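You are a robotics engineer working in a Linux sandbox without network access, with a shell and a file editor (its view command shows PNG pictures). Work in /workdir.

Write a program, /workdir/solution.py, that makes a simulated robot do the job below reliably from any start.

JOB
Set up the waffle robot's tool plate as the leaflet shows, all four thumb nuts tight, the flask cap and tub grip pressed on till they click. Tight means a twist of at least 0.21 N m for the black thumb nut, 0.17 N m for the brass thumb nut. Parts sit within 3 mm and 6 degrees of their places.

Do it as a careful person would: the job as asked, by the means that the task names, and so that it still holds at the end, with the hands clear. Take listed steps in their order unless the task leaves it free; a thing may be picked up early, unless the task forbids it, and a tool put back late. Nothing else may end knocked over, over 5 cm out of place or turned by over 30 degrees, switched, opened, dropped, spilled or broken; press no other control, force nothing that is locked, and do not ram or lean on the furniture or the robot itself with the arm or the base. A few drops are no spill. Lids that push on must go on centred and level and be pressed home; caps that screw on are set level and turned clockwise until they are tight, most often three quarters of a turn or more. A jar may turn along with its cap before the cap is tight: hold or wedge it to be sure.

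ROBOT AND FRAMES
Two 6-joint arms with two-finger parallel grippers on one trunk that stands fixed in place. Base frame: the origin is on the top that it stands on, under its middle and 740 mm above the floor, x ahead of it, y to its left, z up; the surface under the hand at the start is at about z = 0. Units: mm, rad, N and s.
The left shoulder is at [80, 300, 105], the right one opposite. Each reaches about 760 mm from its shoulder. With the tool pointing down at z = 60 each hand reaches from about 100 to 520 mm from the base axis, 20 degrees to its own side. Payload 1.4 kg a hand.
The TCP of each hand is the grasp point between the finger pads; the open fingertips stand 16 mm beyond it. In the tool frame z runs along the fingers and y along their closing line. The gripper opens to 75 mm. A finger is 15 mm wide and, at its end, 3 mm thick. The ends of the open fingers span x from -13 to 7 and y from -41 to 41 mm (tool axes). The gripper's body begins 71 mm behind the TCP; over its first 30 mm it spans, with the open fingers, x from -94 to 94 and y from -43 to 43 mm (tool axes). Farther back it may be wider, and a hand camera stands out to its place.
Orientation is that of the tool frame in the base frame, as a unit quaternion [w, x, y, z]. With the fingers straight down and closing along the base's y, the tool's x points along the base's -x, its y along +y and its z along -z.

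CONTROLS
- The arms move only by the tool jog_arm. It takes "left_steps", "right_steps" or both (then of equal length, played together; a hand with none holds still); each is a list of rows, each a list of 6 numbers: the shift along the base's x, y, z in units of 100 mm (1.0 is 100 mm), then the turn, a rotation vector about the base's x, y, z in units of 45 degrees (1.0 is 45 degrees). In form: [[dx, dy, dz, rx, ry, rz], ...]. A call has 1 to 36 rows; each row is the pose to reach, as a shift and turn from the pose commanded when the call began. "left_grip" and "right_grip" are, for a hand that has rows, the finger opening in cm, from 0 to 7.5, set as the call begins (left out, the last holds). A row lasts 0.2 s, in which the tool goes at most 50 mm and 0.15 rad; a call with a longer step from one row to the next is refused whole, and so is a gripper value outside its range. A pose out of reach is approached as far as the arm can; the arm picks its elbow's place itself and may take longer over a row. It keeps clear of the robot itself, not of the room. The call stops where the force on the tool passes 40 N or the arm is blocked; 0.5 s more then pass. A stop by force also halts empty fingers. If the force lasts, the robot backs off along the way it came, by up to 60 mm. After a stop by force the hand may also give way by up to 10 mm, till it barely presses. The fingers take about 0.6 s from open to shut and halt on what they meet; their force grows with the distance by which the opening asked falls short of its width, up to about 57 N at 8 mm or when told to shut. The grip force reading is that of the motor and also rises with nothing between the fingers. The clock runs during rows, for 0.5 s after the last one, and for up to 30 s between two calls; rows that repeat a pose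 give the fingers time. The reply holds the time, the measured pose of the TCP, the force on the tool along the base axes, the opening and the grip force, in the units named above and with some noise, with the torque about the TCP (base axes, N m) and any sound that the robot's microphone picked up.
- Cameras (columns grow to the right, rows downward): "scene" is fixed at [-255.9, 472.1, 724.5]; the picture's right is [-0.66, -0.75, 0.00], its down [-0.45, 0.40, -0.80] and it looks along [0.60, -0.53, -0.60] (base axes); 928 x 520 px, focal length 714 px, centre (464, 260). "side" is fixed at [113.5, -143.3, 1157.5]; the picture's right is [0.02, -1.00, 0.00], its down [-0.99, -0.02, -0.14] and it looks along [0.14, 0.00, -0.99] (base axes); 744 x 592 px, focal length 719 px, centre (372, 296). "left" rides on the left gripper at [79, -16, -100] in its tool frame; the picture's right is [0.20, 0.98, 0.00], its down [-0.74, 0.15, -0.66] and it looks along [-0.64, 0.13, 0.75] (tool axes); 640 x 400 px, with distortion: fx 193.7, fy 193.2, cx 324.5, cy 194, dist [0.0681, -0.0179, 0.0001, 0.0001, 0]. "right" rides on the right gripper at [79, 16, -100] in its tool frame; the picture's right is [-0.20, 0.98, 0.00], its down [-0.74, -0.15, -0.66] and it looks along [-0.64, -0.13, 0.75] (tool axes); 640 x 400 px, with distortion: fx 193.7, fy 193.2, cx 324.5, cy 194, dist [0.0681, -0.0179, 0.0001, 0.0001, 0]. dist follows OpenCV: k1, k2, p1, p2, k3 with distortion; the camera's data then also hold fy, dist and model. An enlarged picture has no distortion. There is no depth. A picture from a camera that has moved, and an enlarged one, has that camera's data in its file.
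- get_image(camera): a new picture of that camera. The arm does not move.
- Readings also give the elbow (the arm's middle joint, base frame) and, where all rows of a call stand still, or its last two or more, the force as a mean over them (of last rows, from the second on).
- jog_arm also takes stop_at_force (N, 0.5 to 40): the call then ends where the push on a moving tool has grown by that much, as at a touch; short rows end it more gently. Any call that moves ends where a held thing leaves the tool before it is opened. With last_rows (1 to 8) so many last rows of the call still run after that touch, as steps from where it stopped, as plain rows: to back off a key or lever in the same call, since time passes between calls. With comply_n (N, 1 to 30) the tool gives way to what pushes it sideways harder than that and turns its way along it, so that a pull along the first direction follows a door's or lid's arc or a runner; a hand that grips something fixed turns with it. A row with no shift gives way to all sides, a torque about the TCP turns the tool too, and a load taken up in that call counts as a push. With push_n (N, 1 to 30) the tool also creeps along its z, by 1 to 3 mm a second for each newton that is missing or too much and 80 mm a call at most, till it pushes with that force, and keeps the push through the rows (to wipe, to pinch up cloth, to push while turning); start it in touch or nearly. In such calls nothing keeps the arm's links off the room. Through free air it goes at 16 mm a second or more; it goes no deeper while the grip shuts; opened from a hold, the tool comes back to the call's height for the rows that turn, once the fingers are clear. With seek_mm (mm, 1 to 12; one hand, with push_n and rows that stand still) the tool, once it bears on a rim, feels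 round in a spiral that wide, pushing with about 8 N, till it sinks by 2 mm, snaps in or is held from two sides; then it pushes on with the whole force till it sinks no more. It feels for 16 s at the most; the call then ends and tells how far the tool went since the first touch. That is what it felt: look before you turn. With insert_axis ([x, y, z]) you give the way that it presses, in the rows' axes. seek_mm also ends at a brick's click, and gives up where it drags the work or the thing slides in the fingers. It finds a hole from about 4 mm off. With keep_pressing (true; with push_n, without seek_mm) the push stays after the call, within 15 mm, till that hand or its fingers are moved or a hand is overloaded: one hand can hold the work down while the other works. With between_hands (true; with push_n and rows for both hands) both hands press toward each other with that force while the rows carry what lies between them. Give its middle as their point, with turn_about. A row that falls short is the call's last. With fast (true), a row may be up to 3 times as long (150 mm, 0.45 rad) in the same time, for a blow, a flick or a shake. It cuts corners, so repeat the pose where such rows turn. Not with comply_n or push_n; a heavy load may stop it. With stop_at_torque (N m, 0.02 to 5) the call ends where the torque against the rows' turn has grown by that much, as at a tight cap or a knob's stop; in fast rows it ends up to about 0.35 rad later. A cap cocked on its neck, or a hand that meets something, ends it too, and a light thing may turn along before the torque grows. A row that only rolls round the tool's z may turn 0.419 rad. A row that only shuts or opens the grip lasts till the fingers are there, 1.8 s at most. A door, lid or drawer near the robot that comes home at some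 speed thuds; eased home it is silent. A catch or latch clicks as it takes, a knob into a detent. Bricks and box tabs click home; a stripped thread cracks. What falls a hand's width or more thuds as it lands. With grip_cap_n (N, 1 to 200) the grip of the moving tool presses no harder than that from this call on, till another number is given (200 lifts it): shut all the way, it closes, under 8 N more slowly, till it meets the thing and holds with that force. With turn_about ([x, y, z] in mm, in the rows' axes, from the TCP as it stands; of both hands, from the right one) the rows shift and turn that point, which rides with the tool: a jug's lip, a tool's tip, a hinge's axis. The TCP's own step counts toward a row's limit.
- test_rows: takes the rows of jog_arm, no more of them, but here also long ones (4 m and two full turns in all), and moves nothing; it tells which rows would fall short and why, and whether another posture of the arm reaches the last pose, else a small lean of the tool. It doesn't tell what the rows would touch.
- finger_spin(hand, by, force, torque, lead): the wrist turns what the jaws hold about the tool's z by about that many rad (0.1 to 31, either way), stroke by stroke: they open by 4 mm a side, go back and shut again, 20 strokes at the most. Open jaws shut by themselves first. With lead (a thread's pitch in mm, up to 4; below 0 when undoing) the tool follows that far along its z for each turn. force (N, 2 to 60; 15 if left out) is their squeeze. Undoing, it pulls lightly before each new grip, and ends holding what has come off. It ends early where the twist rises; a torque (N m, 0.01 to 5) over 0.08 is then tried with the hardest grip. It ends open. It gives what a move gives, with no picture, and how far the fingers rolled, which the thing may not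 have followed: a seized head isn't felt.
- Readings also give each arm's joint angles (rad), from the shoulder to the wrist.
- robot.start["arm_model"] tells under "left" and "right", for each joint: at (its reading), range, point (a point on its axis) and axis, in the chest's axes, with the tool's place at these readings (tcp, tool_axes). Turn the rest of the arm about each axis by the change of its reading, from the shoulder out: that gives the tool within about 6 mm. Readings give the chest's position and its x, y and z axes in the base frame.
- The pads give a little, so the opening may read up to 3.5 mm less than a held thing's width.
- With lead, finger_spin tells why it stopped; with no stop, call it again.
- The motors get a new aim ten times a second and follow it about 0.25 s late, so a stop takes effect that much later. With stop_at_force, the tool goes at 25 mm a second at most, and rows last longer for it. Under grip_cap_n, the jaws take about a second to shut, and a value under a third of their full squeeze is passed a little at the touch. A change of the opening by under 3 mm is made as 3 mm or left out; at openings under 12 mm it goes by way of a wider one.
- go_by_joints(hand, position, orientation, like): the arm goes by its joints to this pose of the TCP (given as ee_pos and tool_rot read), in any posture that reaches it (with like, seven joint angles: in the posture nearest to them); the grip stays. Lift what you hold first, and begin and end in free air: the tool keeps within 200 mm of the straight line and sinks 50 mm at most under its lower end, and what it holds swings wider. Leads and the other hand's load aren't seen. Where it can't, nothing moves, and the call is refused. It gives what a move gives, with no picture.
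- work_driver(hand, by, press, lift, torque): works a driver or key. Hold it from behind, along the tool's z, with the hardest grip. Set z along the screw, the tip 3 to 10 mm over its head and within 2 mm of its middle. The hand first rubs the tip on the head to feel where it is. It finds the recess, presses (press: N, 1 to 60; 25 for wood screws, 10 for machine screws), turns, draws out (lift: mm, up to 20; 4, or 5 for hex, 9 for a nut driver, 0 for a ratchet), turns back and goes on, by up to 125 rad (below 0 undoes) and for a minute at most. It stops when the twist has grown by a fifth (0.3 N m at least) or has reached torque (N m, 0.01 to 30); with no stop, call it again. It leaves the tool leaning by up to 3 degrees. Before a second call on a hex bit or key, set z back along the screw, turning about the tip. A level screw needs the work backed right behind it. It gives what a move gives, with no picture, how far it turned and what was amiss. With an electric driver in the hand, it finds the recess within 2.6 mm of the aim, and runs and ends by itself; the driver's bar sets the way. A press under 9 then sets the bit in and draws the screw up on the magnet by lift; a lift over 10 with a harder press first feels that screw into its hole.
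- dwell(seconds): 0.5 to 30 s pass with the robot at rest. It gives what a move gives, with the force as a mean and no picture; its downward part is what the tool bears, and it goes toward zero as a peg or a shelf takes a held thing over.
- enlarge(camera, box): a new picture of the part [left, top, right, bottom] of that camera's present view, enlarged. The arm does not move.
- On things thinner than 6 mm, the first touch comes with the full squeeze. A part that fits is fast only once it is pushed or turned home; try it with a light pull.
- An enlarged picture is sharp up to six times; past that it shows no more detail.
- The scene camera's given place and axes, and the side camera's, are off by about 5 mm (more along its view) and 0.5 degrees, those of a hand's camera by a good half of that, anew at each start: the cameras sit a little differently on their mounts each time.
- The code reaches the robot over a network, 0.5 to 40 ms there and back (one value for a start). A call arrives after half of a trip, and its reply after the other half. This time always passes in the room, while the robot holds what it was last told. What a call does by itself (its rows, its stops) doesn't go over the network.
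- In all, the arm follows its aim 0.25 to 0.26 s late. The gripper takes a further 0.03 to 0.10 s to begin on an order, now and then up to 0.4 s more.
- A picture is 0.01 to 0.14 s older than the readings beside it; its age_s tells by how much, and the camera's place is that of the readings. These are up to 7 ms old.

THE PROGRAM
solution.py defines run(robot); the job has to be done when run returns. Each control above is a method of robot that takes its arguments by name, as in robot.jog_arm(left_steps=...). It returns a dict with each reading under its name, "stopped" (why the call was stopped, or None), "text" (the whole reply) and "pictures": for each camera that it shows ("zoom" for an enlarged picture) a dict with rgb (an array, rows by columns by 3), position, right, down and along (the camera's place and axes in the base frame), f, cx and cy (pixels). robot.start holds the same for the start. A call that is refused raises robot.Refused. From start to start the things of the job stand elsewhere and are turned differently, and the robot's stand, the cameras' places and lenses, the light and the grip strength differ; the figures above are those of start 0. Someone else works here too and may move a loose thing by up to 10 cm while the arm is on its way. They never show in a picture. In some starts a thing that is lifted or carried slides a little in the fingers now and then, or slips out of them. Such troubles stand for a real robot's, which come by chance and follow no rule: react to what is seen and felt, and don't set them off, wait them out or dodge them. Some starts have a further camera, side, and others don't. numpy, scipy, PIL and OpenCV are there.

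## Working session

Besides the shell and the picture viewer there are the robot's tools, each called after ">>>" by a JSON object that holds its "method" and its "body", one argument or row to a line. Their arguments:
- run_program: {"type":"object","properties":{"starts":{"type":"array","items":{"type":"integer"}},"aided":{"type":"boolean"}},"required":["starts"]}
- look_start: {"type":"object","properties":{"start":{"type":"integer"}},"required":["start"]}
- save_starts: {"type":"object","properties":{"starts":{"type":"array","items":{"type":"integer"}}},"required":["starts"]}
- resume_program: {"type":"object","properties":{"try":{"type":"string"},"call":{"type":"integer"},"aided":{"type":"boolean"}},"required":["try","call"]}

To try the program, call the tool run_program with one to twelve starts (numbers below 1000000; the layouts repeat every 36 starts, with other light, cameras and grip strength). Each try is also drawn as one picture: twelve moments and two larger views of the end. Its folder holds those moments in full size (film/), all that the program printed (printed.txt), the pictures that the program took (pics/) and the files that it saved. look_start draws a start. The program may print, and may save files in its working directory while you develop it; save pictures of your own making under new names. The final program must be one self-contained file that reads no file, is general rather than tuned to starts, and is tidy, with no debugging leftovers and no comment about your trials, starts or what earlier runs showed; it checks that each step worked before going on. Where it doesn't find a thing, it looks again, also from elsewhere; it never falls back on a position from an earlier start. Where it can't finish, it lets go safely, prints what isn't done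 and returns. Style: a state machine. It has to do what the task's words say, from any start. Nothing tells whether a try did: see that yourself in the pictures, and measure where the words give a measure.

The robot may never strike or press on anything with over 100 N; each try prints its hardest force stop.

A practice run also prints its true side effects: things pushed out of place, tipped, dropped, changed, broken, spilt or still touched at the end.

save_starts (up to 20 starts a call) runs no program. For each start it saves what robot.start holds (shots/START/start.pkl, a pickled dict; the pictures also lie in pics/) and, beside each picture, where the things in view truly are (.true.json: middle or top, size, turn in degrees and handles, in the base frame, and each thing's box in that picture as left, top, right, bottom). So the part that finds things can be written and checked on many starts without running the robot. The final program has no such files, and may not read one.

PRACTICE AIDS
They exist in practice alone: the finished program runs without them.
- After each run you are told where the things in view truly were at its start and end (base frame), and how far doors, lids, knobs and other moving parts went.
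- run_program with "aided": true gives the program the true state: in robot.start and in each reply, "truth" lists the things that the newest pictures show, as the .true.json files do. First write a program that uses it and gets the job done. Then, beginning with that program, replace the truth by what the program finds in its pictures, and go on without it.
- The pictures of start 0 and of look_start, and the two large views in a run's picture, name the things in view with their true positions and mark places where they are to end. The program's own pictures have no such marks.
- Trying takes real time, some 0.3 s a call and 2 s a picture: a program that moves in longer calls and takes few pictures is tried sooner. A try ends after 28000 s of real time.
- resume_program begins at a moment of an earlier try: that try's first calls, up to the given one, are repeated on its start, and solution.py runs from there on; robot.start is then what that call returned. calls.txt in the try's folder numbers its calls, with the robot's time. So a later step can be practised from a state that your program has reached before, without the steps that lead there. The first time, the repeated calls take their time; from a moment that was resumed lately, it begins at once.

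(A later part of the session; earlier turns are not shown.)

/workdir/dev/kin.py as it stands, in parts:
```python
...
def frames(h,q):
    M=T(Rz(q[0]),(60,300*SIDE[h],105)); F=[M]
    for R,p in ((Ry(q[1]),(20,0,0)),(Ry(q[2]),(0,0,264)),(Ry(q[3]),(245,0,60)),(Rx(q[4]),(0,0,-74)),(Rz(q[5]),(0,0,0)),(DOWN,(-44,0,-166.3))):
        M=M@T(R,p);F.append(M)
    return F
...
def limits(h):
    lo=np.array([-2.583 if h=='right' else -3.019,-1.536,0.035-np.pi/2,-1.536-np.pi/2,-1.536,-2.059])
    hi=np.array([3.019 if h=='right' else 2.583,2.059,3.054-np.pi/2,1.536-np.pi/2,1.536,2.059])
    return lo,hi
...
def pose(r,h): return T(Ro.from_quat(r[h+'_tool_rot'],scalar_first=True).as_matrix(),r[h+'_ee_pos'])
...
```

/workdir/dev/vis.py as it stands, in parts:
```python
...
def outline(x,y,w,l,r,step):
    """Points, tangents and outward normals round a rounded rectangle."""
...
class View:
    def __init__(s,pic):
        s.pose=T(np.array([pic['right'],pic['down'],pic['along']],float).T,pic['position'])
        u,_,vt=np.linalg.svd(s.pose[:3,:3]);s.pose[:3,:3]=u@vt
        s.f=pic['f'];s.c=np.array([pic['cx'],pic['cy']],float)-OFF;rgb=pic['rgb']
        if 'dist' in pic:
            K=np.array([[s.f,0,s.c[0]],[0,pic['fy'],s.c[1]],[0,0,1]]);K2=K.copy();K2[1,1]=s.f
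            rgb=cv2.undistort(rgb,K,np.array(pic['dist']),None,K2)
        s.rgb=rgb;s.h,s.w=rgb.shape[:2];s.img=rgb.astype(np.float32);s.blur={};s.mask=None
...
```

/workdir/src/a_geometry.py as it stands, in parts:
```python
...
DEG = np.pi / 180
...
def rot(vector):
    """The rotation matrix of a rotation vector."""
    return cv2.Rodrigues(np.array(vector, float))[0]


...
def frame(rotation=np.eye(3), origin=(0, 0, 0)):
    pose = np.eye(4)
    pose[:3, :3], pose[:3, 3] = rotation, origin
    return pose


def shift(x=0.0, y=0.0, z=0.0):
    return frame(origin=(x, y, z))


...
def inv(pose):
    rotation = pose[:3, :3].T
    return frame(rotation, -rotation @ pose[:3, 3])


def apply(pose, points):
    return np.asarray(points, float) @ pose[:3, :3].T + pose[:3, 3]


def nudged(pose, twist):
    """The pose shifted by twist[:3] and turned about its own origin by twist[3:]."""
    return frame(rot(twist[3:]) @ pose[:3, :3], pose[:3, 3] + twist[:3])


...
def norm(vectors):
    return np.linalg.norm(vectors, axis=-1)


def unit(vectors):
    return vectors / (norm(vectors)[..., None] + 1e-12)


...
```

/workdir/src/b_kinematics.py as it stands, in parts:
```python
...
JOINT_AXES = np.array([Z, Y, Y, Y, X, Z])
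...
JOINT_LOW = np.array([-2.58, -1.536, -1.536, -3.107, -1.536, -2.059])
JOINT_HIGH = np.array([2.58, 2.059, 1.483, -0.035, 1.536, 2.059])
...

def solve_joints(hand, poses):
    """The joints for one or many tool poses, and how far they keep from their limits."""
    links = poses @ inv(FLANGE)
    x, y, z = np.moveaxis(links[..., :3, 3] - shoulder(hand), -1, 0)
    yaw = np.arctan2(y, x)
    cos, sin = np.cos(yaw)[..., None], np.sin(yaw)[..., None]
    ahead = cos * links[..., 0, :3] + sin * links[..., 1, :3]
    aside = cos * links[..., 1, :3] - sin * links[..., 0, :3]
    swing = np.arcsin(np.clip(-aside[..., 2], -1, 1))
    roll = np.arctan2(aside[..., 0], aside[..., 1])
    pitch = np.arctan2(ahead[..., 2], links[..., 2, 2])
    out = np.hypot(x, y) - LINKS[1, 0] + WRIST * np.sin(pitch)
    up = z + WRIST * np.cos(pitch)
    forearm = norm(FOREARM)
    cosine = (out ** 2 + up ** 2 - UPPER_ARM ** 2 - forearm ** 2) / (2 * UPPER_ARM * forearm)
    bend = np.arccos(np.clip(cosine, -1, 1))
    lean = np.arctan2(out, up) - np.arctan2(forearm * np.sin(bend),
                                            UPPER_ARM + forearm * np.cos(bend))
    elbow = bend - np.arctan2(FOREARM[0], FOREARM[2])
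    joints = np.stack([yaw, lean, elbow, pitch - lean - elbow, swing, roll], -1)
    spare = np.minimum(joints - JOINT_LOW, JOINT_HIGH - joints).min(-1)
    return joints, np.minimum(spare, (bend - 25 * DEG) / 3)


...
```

```bash
cd /workdir; python3 - <<'E'
import re
p='src/b_kinematics.py';s=open(p).read()
s=s.replace('''def solve_joints(hand, poses):
    """The joints for one or many tool poses, and how far they keep from their limits."""''','''def solve_joints(hand, poses, offsets=0.0):
    """The joint readings for one or many tool poses, and how far they keep from their limits."""''')
s=s.replace('''    joints = np.stack([yaw, lean, elbow, pitch - lean - elbow, swing, roll], -1)
    spare = np.minimum(joints - JOINT_LOW, JOINT_HIGH - joints).min(-1)
    return joints, np.minimum(spare, (bend - 25 * DEG) / 3)
''','''    joints = np.stack([yaw, lean, elbow, pitch - lean - elbow, swing, roll], -1) - offsets
    spare = np.minimum(joints - JOINT_LOW, JOINT_HIGH - joints).min(-1)
    return joints, np.minimum(spare, (bend - 20 * DEG) / 3)


def gravity_torques(frames):
    """Roughly what the arm's own weight asks of each joint (N m)."""
    masses = ((1.2, (0, 0, 132)), (1.0, (120, 0, 50)), (0.4, (0, 0, 0)), (0.4, (0, 0, 0)),
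              (0.7, (-10, 0, -70)))
    torques, weight, moment = np.zeros(6), 0.0, np.zeros(3)
    for joint in range(5, 0, -1):
        mass, centre = masses[joint - 1]
        weight += mass
        moment += mass * apply(frames[joint], centre)
        arm = moment - weight * frames[joint][:3, 3]
        axis = frames[joint][:3, :3] @ JOINT_AXES[joint]
        torques[joint] = 9.81e-3 * (axis[1] * arm[0] - axis[0] * arm[1])
    return torques
''')
open(p,'w').write(s)
E
cat > src/c_shapes.py <<'E'
from b_kinematics import *

# ------------------------------------------------------------------------------------ shapes

CORNERS = ((1, 1), (1, -1), (-1, 1), (-1, -1))


def rounded_outline(width, length, radius, spacing):
    """Points and outward normals round a rectangle with rounded corners."""
    points, normals = [], []
    for quarter in range(4):
        normal = rot(Z * quarter * np.pi / 2) @ X
        tangent = np.cross(Z, normal)
        out, run = ((width / 2, length / 2 - radius), (length / 2, width / 2 - radius))[quarter % 2]
        for place in midpoints(max(2, round(2 * run / spacing)) if run > 0 else 0):
            points.append(normal * out + tangent * run * (2 * place - 1))
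            normals.append(normal)
        for place in midpoints(max(round(radius * np.pi / 2 / spacing), 0 if run > 0 else 3)):
            normals.append(rot(Z * place * np.pi / 2) @ normal)
            points.append(normal * (out - radius) + tangent * run + radius * normals[-1])
    return np.array(points), np.array(normals)


def midpoints(count):
    return (np.arange(count) + 0.5) / max(count, 1)


class Shape:
    """A thing in its own frame: the edges that it shows and the convex solids that it fills."""

    def __init__(self, spacing=2.0):
        self.spacing = spacing
        self.creases = np.zeros((0, 13))  # point, tangent, both faces' normals, needs both faces
        self.flanks = np.zeros((0, 8))  # centre, radius, slope, quadrant, lies along y
        self.balls, self.solids = [], []
        self.planes = np.zeros((0, 16, 4))
        self.middle, self.radius = np.zeros(3), 0.0

    def ring(self, x, y, width, length, radius, z, kind, keep=None):
        """A level outline. Its kind tells from where it can be seen."""
        points, normals = rounded_outline(width, length, radius, self.spacing)
        points += (x, y, z)
        wall, face, hollow = {'top': (1, 1, 0), 'foot': (1, -1, 0), 'rim': (-1, 1, 0),
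                              'mouth': (-1, -1, 0), 'floor': (-1, 1, 1), 'mark': (0, 1, 0),
                              'clear': (0, 0, 0)}[kind]
        ones = np.ones((len(points), 1))
        rows = np.c_[points, np.cross(Z, normals), normals * wall, ones * Z * face, ones * hollow]
        self.creases = np.r_[self.creases, rows[keep(*points.T[:2])] if keep else rows]

    def line(self, start, end):
        places = midpoints(max(2, round(norm(np.subtract(end, start)) / self.spacing)))[:, None]
        along = np.subtract(end, start, dtype=float)
        rows = np.c_[start + places * along, places * 0 + unit(along), np.zeros((len(places), 7))]
        self.creases = np.r_[self.creases, rows]

    def flank(self, x, y, radii, heights, quadrant=(0, 0), lying=False):
        """A round wall, which shows an edge wherever the sight grazes it."""
        (r0, r1), (z0, z1) = radii, heights
        rows = [(x, y, z0 + (z1 - z0) * t, r0 + (r1 - r0) * t, (r1 - r0) / (z1 - z0), *quadrant,
                 lying) for t in midpoints(max(2, round((z1 - z0) / self.spacing)))]
        self.flanks = np.r_[self.flanks, rows]

    def hull(self, corners):
        hull = ConvexHull(corners)
        planes = np.unique(hull.equations.round(4), axis=0)
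        rows = max(len(planes), self.planes.shape[1])
        padded = [np.resize(each, (rows, 4)) for each in (*self.planes, planes)]
        self.planes = np.array(padded)
        self.solids.append(hull.points[hull.vertices])
        corners = np.vstack(self.solids)
        self.middle = (corners.min(0) + corners.max(0)) / 2
        self.radius = norm(corners - self.middle).max()

    def solid(self, x, y, width, length, z0, z1, radius=0.0):
        angles = np.array([0, 30, 60, 90]) * DEG if radius > 3 else np.array([0, 90]) * DEG
        self.hull([(x + i * (width / 2 - radius * (1 - np.cos(a))),
                    y + j * (length / 2 - radius * (1 - np.sin(a))), z)
                   for i, j in CORNERS for a in angles for z in (z0, z1)])

    def block(self, x, y, width, length, z0, z1, radius=0.5, rings=('top', 'foot'), keep=None,
              corners=CORNERS, solid=True):
        for kind in rings:
            self.ring(x, y, width, length, radius, z1 if kind == 'top' else z0, kind, keep)
        for i, j in corners:
            self.flank(x + i * (width / 2 - radius), y + j * (length / 2 - radius),
                       (radius, radius), (z0, z1), (i, j))
        if solid:
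            self.solid(x, y, width, length, z0, z1, radius)

    def disc(self, x, y, diameter, z, kind):
        self.ring(x, y, diameter, diameter, diameter / 2, z, kind)

    def rod(self, x, y, diameter, z0, z1, rings=('top', 'foot')):
        self.block(x, y, diameter, diameter, z0, z1, diameter / 2, rings, corners=())
        self.flank(x, y, (diameter / 2, diameter / 2), (z0, z1))

    def pin(self, x, y, diameter, z0, z1, chamfer):
        tip = diameter - 2 * chamfer
        self.rod(x, y, diameter, z0, z1 - chamfer, rings=('foot',))
        self.block(x, y, tip, tip, z0, z1, tip / 2, rings=('top',), corners=())

    def tray(self, width, length, height, wall, floor):
        self.block(0, 0, width, length, 0, height, 4, solid=False)
        self.ring(0, 0, width - 2 * wall, length - 2 * wall, 0.3, height, 'rim')
        self.ring(0, 0, width - 2 * wall, length - 2 * wall, 0.3, floor, 'floor')
        self.solid(0, 0, width, length, 0, floor, 4)
        for side in (1, -1):
            self.solid(side * (width - wall) / 2, 0, wall, length - 8, 0, height)
            self.solid(0, side * (length - wall) / 2, width - 8, wall, 0, height)

    def edges(self, eye):
        """The points and tangents of the edges that an eye sees."""
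        creases = self.creases
        sight = unit(eye - creases[:, :3])
        facing = np.c_[(sight * creases[:, 6:9]).sum(1), (sight * creases[:, 9:12]).sum(1)]
        shown = np.where(creases[:, 12] > 0, facing.min(1) > 0.08,
                         (facing.max(1) > 0.05) | ~creases[:, 6:12].any(1))
        found = [creases[shown, :6], *self._grazed_flanks(eye)]
        for height, radius, low, high in self.balls:
            sight = eye - height * Z
            near = radius / norm(sight)
            first = unit(np.cross(sight, (0.01, 0.02, 1)))
            angles = 2 * np.pi * midpoints(64)[:, None]
            out = first * np.cos(angles) + np.cross(unit(sight), first) * np.sin(angles)
            points = height * Z + radius * (unit(sight) * near + out * np.sqrt(1 - near ** 2))
            rows = np.c_[points, np.cross(unit(sight), out)]
            found.append(rows[(points[:, 2] > low) & (points[:, 2] < high)])
        found = np.vstack(found)
        found = found[~self.hides(found[:, :3], eye, -0.3)]
        return found[:, :3], found[:, 3:]

    def _grazed_flanks(self, eye):
        flanks = self.flanks
        lying = flanks[:, 7:] > 0
        sight = np.where(lying, eye[[0, 2, 1]], eye) - flanks[:, :3]
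        cosine = (flanks[:, 3] + flanks[:, 4] * sight[:, 2]) / (norm(sight[:, :2]) + 1e-6)
        for side in (1, -1):
            angle = np.arctan2(sight[:, 1], sight[:, 0]) + side * np.arccos(np.clip(cosine, -1, 1))
            out = np.c_[np.cos(angle), np.sin(angle), 0 * angle]
            rows = np.c_[flanks[:, :3] + out * flanks[:, 3:4], unit(out * flanks[:, 4:5] + Z)]
            rows = np.where(lying, rows[:, [0, 2, 1, 3, 5, 4]], rows)
            yield rows[(abs(cosine) < 0.97) & (out[:, :2] * flanks[:, 5:7] >= 0).all(1)]

    def hides(self, points, eye, grow):
        """Which sight lines from the points to the eye pass through the grown solids."""
        hidden = np.zeros(len(points), bool)
        sight = eye - points
        nearest = np.clip(((self.middle - points) * sight).sum(1) / (sight * sight).sum(1), 0, 1)
        near = norm(points + sight * nearest[:, None] - self.middle) < self.radius + 3
        if near.any() and self.solids:
            planes = self.planes.reshape(-1, 4)
            depth = grow - planes[:, 3] - points[near] @ planes[:, :3].T
            rate = sight[near] @ planes[:, :3].T
            rate[abs(rate) < 1e-9] = 1e-9
            crossing, size = depth / rate, (-1, *self.planes.shape[:2])
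            enters = np.where(rate < 0, crossing, 0).reshape(size).max(2)
            leaves = np.where(rate > 0, crossing, 1).reshape(size).min(2)
            hidden[near] = (np.maximum(enters, 0) < np.minimum(leaves, 1)).any(1)
        return hidden


# Each part's origin is the middle of its main body's underside, as it sits on the plate. The
# plate's x runs to the right and its y away from the robot.

PLATE_TOP, STUD_Y, STUD_TOP, PIN_GAP = 12.0, -78.0, 34.0, 26.0
STUD_X = {'dock': -125.0, 'holder': -35.0, 'cradle': 50.0}
HOLE_Y = {'dock': -67.0, 'holder': -69.0, 'cradle': -105.0}
TUBE, PULL_PINS = (130.0, 45.0), (130.0, -55.0)


def plate_shape():
    shape = Shape(5.0)
    shape.block(0, 0, 350, 200, 0, PLATE_TOP, 7)
    shape.spacing = 2.0
    for x in STUD_X.values():
        shape.pin(x, STUD_Y, 8, PLATE_TOP, STUD_TOP, 1.5)
        shape.pin(x, STUD_Y + PIN_GAP, 8, PLATE_TOP, 23, 1.5)
    for side in (1, -1):
        shape.pin(PULL_PINS[0] + 13 * side, PULL_PINS[1], 8, PLATE_TOP, 26, 1.5)
    for i, j in CORNERS:
        shape.disc(165 * i, 90 * j, 4.2, PLATE_TOP, 'mark')
    shape.rod(*TUBE, 32, PLATE_TOP, 64)
    return shape


def mount_shape(kind):
    """The dock, the holder or the cradle, with its tab."""
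    shape = Shape(2.5 if kind == 'cradle' else 2.0)
    if kind == 'dock':
        shape.tray(70, 54, 12, 4, 4)
    elif kind == 'cradle':
        shape.tray(58, 130, 16, 3, 4)
    else:
        shape.block(0, 0, 58, 58, 0, 36, 4)
        shape.disc(0, 0, 51, 36, 'rim')
    root = HOLE_Y[kind] + 40
    shape.block(0, root - 25.5, 30, 59, 0, 10, 4, keep=lambda x, y: y < root - 1,
                corners=((1, -1), (-1, -1)))
    for y in (HOLE_Y[kind], HOLE_Y[kind] + PIN_GAP):
        shape.disc(0, y, 9, 10, 'rim')
    return shape


def fork_body_shape():
    shape = Shape()
    shape.block(0, 0, 60, 44, 0, 10, 2, rings=('foot',))
    shape.block(0, 0, 25, 44, 10, 16, 0.3, rings=('top',), corners=())
    for i in (1, -1):
        shape.block(27.75 * i, 0, 4.5, 44, 10, 16, 0.3, rings=('top',), corners=((i, 1), (i, -1)))
        for j in (1, -1):
            shape.block(19 * i, 20.25 * j, 15, 3.5, 10, 13, 0.1, rings=('top',), corners=(),
                        keep=lambda x, y: abs(abs(x) - 19) < 6.5)
    shape.pin(0, 0, 6, 16, 45, 1)
    return shape


def skewer_shape():
    shape = Shape()
    shape.block(0, 0, 12, 36, 0, 12)
    shape.spacing = 3.0
    shape.flank(0, 6, (1.5, 1.5), (18, 92), lying=True)
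    shape.solid(0, 62, 2.4, 88, 4.8, 7.2)
    return shape


def clamp_shape():
    shape = Shape()
    shape.block(0, 0, 60, 36, 0, 16, 2.5, rings=('top',))
    shape.ring(0, 0, 60, 36, 2.5, 0, 'foot', keep=lambda x, y: abs(abs(x) - 19) > 7)
    shape.disc(0, 0, 6.8, 16, 'rim')
    return shape


def nut_shape(diameter, collar, bore):
    shape = Shape()
    shape.rod(0, 0, diameter, 5, 16)
    shape.rod(0, 0, collar, 0, 5, rings=('foot',))
    shape.disc(0, 0, bore, 16, 'rim')
    shape.disc(0, 0, bore, 0, 'mouth')
    return shape


def cap_shape():
    shape = Shape()
    shape.rod(0, 0, 29, 0, 17.5)
    return shape


def flask_shape():
    shape = Shape()
    shape.balls.append((20, 24.2, 4, 41))
    shape.flank(0, 0, (10.5, 10.5), (46, 92))
    shape.disc(0, 0, 21, 92, 'clear')
    shape.solid(0, 0, 19, 19, 0, 91, 9.5)
    shape.hull([(r * np.cos(a), r * np.sin(a), z) for a in np.arange(8) * np.pi / 4
                for r, z in ((12, 0), (23, 14), (23, 26), (11, 41))])
    return shape


def tub_shape():
    shape = Shape(2.5)
    shape.block(0, 49, 50, 24, 0, 36, 2)
    shape.block(0, 49, 12, 12, 36, 45, 2)
    shape.block(0, -12, 50, 99, 0, 43, 5, rings=('foot',))
    shape.ring(0, -12, 50, 99, 5, 43, 'clear')
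    return shape


def pull_shape():
    shape = Shape()
    shape.block(0, 0, 50, 36, 25, 31.5, 4, rings=('top',))
    shape.block(0, 0, 50, 36, 0, 19.5, 4, rings=('foot',))
    shape.block(0, 0, 52.6, 38.6, 19.5, 25, 5)
    return shape


def brush_shape():
    shape = Shape()
    shape.rod(0, 0, 30, 48, 71.5)
    shape.rod(0, 0, 22, 38, 48, rings=('foot',))
    shape.flank(0, 0, (8, 6), (0, 24))
    shape.disc(0, 0, 16, 0, 'foot')
    shape.solid(0, 0, 12, 12, 0, 38, 6)
    shape.solid(0, 0, 15.5, 15.5, 0, 3, 7.75)
    return shape


def grip_shape():
    shape = Shape()
    shape.block(0, 0, 32, 22, 0, 27, 2)
    shape.ring(0, 0, 12.5, 12.5, 0.1, 0, 'mouth')
    return shape


def stand_shape():
    shape = Shape()
    shape.block(0, 0, 46, 46, 0, 52, 4)
    shape.disc(0, 0, 24, 52, 'rim')
    return shape


def leaflet_shape(width=423.0, depth=157.0, height=260.0):
    shape = Shape(6.0)
    face = [(-width / 2, 0, 0), (width / 2, 0, 0), (width / 2, depth, height),
            (-width / 2, depth, height)]
    for start, end in zip(face, face[1:] + face[:1]):
        shape.line(start, end)
    shape.hull(face + [(side * width / 2, 2 * depth, 0) for side in (1, -1)])
    return shape


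def finger_shape(side):
    """One finger in the tool frame, with its pad at y = 0."""
    shape = Shape()
    corners = [(6.5, 0, 16.5), (6.5, 3, 16.5), (-6, 0, 16.5), (-6, 3, 16.5), (7, 0, -10),
               (7, 8, -10), (-20, 0, 0), (-20, 3, 0), (8.3, 2.5, -63), (8.3, 26, -52),
               (8.3, 26, -63), (-50, 0, -33), (-50, 0, -63), (-50, 20, -63)]
    shape.hull(np.array(corners) * (1, side, 1))
    return shape


def palm_shape():
    shape = Shape()
    shape.solid(-42, 0, 104, 110, -90, -60)
    shape.solid(-44, 0, 70, 70, -200, -90, 35)
    return shape


FINGERS = {side: finger_shape(side) for side in (1, -1)}
PALM = palm_shape()
E
cat > src/d_views.py <<'E'
from c_shapes import *

# ------------------------------------------------------------------------------------- views


def picture_pose(picture):
    axes = np.array([picture['right'], picture['down'], picture['along']], float).T
    left, _, right = np.linalg.svd(axes)
    return frame(left @ right, picture['position'])


def lens_matrix(picture):
    return np.array([[picture['f'], 0, picture['cx'] - 0.5],
                     [0, picture.get('fy', picture['f']), picture['cy'] - 0.5], [0, 0, 1]])


def stitch(whole, tiles):
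    """One undistorted picture from enlarged tiles, with the exposure of the whole picture."""
    focal = float(np.median([tile['f'] for tile in tiles]))
    starts = [-np.array([tile['cx'], tile['cy']]) / tile['f'] for tile in tiles]
    ends = [start + np.array(tile['rgb'].shape[1::-1]) / tile['f']
            for start, tile in zip(starts, tiles)]
    low, high = np.min(starts, 0), np.max(ends, 0)
    result = dict(whole, f=focal, fy=focal, cx=-low[0] * focal, cy=-low[1] * focal)
    size = tuple(int(extent) for extent in (high - low) * focal)

    def warped(picture):
        lens = np.array(picture.get('dist', np.zeros(5)))
        u, v = cv2.initUndistortRectifyMap(lens_matrix(picture), lens, None, lens_matrix(result),
                                           size, cv2.CV_32F)
        height, width = picture['rgb'].shape[:2]
        rgb = cv2.remap(picture['rgb'], u, v, cv2.INTER_CUBIC, borderMode=cv2.BORDER_REPLICATE)
        return rgb.astype(np.float32), np.minimum(np.minimum(u, width - 1 - u),
                                                  np.minimum(v, height - 1 - v))

    backdrop, depth = warped(whole)
    total, weights = backdrop * 1e-3, np.full(depth.shape, 1e-3, np.float32)
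    for tile in tiles:
        rgb, inside = warped(tile)
        shared = ((inside > 0) & (depth > 0) & (rgb[..., 0] < 240))[::4, ::4]
        gain = (backdrop[::4, ::4][shared].sum(0) + 1) / (rgb[::4, ::4][shared].sum(0) + 1)
        weight = np.clip(inside, 0, 30) ** 2
        total += rgb * gain * weight[..., None]
        weights += weight
    result['rgb'] = np.clip(total / weights[..., None], 0, 255).astype(np.uint8)
    result['blank'] = (weights < 0.5) & (depth < 0)
    return result


class View:
    """An undistorted picture with the present estimate of its camera's pose."""

    def __init__(self, camera, picture):
        self.camera = camera
        self.given = picture_pose(picture)
        self.pose = self.given
        self.focal, self.centre = picture['f'], lens_matrix(picture)[:2, 2]
        self.rgb = picture['rgb']
        self.size = np.array(self.rgb.shape[1::-1])
        self.blocked = picture.get('blank', np.zeros(self.rgb.shape[:2])).astype(np.uint8)
        self.screens = []  # (shape, pose in the camera's frame) of the camera's own hand
        self._cache = {}

    @property
    def eye(self):
        return self.pose[:3, 3]

    def project(self, points):
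        """Pixels and depths of points."""
        local = (points - self.eye) @ self.pose[:3, :3]
        depth = np.maximum(local[..., 2], 1e-3)
        return local[..., :2] / depth[..., None] * self.focal + self.centre, depth

    def scale_at(self, point):
        """Pixels for each mm at a point."""
        return self.focal / max(self.project(point)[1], 30.0)

    def lookup(self, image, pixels):
        """The image's values at the pixels; it may be a reduced copy of the picture."""
        ratio = image.shape[1] / self.size[0]
        u = np.clip((pixels[..., 0] + 0.5) * ratio, 0, image.shape[1] - 1).astype(np.int32)
        v = np.clip((pixels[..., 1] + 0.5) * ratio, 0, image.shape[0] - 1).astype(np.int32)
        return image[v, u]

    def within(self, pixels):
        return ((pixels > 3) & (pixels < self.size - 4)).all(-1)

    def shows(self, points):
        """Which points lie in the picture, clear of the robot's arms."""
        pixels, depth = self.project(points)
        return self.within(pixels) & (depth > 20) & (self.lookup(self.blocked, pixels) == 0)

    def fill(self, image, corners, value=1):
        """Paints the outline of a convex solid."""
        pixels, depth = self.project(corners)
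        pixels = np.clip(pixels[depth > 10], -3e4, 3e4)
        if len(pixels) > 2:
            cv2.fillConvexPoly(image, cv2.convexHull(pixels.round().astype(np.int32)), value)

    def smooth(self, sigma):
        if ('smooth', sigma) not in self._cache:
            blurred = cv2.GaussianBlur(self.rgb.astype(np.float32), (0, 0), sigma)
            self._cache['smooth', sigma] = blurred
        return self._cache['smooth', sigma]

    def edge_field(self, blur):
        """Edges as vectors at twice their normal's angle, spread over about so many pixels."""
        level = int(np.clip(round(2 * np.log2(max(blur, 1.0))), 0, 11))
        if ('field', level) not in self._cache:
            sigma = 2 ** (level / 2)
            step = max(1, int(sigma / 2))
            image = self._thin_edges()
            if step > 1:
                image = cv2.resize(image, None, fx=1 / step, fy=1 / step,
                                   interpolation=cv2.INTER_AREA)
            image = cv2.GaussianBlur(image, (0, 0), sigma / step) * (2.5 * sigma)
            image /= np.maximum(1, np.hypot(image[..., :1], image[..., 1:]))
            image[[0, -1]], image[:, [0, -1]] = 0, 0
            self._cache['field', level] = np.ascontiguousarray(image).view(np.complex64)[..., 0]
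        return self._cache['field', level]

    def _thin_edges(self):
        if 'thin' not in self._cache:
            image = self.smooth(1.2)
            floor = cv2.transform(image, np.full((1, 3), 0.05 / 3))[..., None] + 4
            gx, gy = (cv2.Sobel(image, -1, *order) * 0.225 / floor for order in ((1, 0), (0, 1)))
            thin = cv2.Canny((gx * 200).astype(np.int16), (gy * 200).astype(np.int16), 50, 90,
                             L2gradient=True)
            where = np.nonzero((thin > 0) & (self.blocked == 0))
            gx, gy = gx[where], gy[where]
            xx, xy, yy = (gx * gx).sum(1), (gx * gy).sum(1), (gy * gy).sum(1)
            self._cache['thin'] = np.zeros((*thin.shape, 2), np.float32)
            self._cache['thin'][where] = np.c_[xx - yy, 2 * xy] / (xx + yy + 0.6)[:, None]
        return self._cache['thin']

    def nearest_edges(self, pixels, normals, reach):
        """How far along each normal the likeliest edge lies (pixels), and its strength (0 to 1)."""
        sigma, step = (0.7, 0.5) if reach < 5 else (1.2, 1.0) if reach < 12 else (2.0, 2.0)
        count = int(np.ceil(reach / step)) + 2
        offsets = np.arange(-count, count + 1) * step
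        line = pixels[:, None] + normals[:, None] * offsets[:, None]
        profile = 0
        for aside in (-1.5, 0, 1.5):
            spots = (line + aside * sigma * normals[:, None, ::-1] * (1, -1)).astype(np.float32)
            profile = profile + cv2.remap(self.smooth(sigma), spots, None, cv2.INTER_LINEAR,
                                          borderMode=cv2.BORDER_REPLICATE) / 3
        slope = norm(profile[:, 2:] - profile[:, :-2]) * (sigma + 0.6) / (2 * step)
        before, here, after, offsets = slope[:, :-2], slope[:, 1:-1], slope[:, 2:], offsets[2:-2]
        contrast = (here / (profile[:, 2:-2].mean(2) * 0.05 + 4)) ** 2
        strength = np.where((here >= before) & (here > after), contrast / (contrast + 1), 0)
        merit = strength * (here / (here.max(1, keepdims=True) + 1e-6)) ** 0.3
        best = np.arange(len(pixels)), (merit * np.exp(-1.4 * (offsets / reach) ** 2)).argmax(1)
        bend = np.minimum(before[best] - 2 * here[best] + after[best], -1e-6)
        fraction = np.clip(0.5 * (before[best] - after[best]) / bend, -0.5, 0.5)
        return offsets[best[1]] + step * fraction, strength[best]


def visible_edges(view, shape, pose, others=()):
    """Points and tangents (six columns) of the edges that a posed shape shows in a view."""
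    points, tangents = shape.edges(apply(inv(pose), view.eye))
    edges = np.c_[apply(pose, points), tangents @ pose[:3, :3].T]
    sight = unit(edges[:, :3] - view.eye)
    edges = edges[view.shows(edges[:, :3]) & (abs((sight * edges[:, 3:]).sum(1)) < 0.96)]
    screens = [(other, view.pose @ place, 1.0) for other, place in view.screens]
    for other, place, grow in screens + [(*each, 0.3) for each in others]:
        if len(edges):
            back = inv(place)
            edges = edges[~other.hides(apply(back, edges[:, :3]), apply(back, view.eye), grow)]
    return edges


def moved(edges, motion):
    return np.c_[apply(motion, edges[:, :3]), edges[:, 3:] @ motion[:3, :3].T]


def about(point, twist):
    """The motion of a twist about a point."""
    return nudged(shift(*point), twist) @ shift(*-point)


def edge_normals(view, edges):
    """The edges' pixels, their normals in the picture, and the pixels that a mm moves them."""
    pixels, depth = view.project(edges[:, :3])
    normals = unit(view.project(edges[:, :3] + 0.1 * edges[:, 3:])[0] - pixels)[:, ::-1] * (-1, 1)
    axes = view.pose[:3, :3]
    off_axis = ((pixels - view.centre) * normals).sum(1)[:, None]
    return pixels, normals, (normals @ axes[:, :2].T * view.focal - off_axis * axes[:, 2]) / depth[:, None]


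def doubled(normals):
    """Multiplying an edge field by these and taking the real part tells how well it agrees."""
    return ((normals[..., 0] - 1j * normals[..., 1]) ** 2).astype(np.complex64)


def edge_spread(view, edges, centre, cov):
    """The standard deviation (pixels) that an uncertain twist gives the edges' places."""
    gains = edge_normals(view, edges)[2]
    rows = np.c_[gains, np.cross(edges[:, :3] - centre, gains)]
    return float(np.sqrt(np.percentile(((rows @ cov) * rows).sum(1), 90)))


def search(view, edges, centre, cov):
    """The likely twist about a centre that lays the edges best on those of the picture."""
    spread = edge_spread(view, edges, centre, cov)
    finest = max(1.5, 0.6 * view.scale_at(centre))
    if spread < finest:
        return np.zeros(6)
    random = np.random.default_rng(0)
    edges = edges[random.permutation(len(edges))[:260]]
    agreement = doubled(edge_normals(view, edges)[1])
    values, vectors = np.linalg.eigh(cov)
    root = vectors * np.sqrt(np.maximum(values, 0))
    seeds, width, count = np.zeros((1, 6)), 1.2, 3000 if spread > 5 * finest else 800
    while True:
        blur = max(finest, spread * width / 4.5)
        draws = np.r_[seeds, np.repeat(seeds, count // len(seeds), 0)]
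        draws[len(seeds):] += width * random.standard_normal((len(draws) - len(seeds), 6))
        twists = draws @ root.T
        turns = Rotation.from_rotvec(twists[:, 3:]).as_matrix()
        points = (edges[:, :3] - centre) @ turns.transpose(0, 2, 1) + centre + twists[:, None, :3]
        scores = (view.lookup(view.edge_field(blur), view.project(points)[0]) * agreement).real
        order = np.argsort(0.002 * (draws ** 2).sum(1) - scores.mean(1))
        if spread * width < 1.5 * finest:
            return twists[order[0]]
        seeds, width, count = draws[order[:12]], width / 2.2, 720


@dataclass
class Fit:
    """Where a picture puts some edges."""
    motion: np.ndarray  # takes them from where they were expected to where they are seen
    information: np.ndarray  # of a further twist about the moved centre
    pull: np.ndarray  # the information times the further twist that the picture alone asks for
    support: float  # the share of the edges that the picture shows


def refine(view, edges, centre, cov, start, rounds=(2.5, 2.0, 1.5, 1.2, 1.0, 1.0)):
    """Fits edges to a picture by a twist that is expected within cov of the start."""
    scale = view.scale_at(centre)
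    twist, unit_reach = np.zeros(6), max(2.0, 0.8 * scale)
    for widen in rounds:
        motion = about(centre + start[:3], twist) @ about(centre, start)
        now = moved(edges, motion)
        pixels, normals, gains = edge_normals(view, now)
        offsets, strengths = view.nearest_edges(pixels, normals, unit_reach * widen)
        closeness = 1 / (1 + (offsets / (0.35 * unit_reach * widen)) ** 2)
        weights = strengths * closeness / (3 * (0.4 ** 2 + (0.12 * scale) ** 2))
        rows = np.c_[gains, np.cross(now[:, :3] - apply(motion, centre), gains)]
        information, pull = rows.T @ (rows * weights[:, None]), rows.T @ (weights * offsets)
        twist = np.linalg.solve(np.eye(6) + cov @ information, cov @ (pull + information @ twist))
    near = np.exp(-(offsets / (0.6 * unit_reach)) ** 4)
    return Fit(motion, information, pull, float(np.mean(np.minimum(1, 1.6 * strengths) * near)))
E
```

```text
(no output)
```

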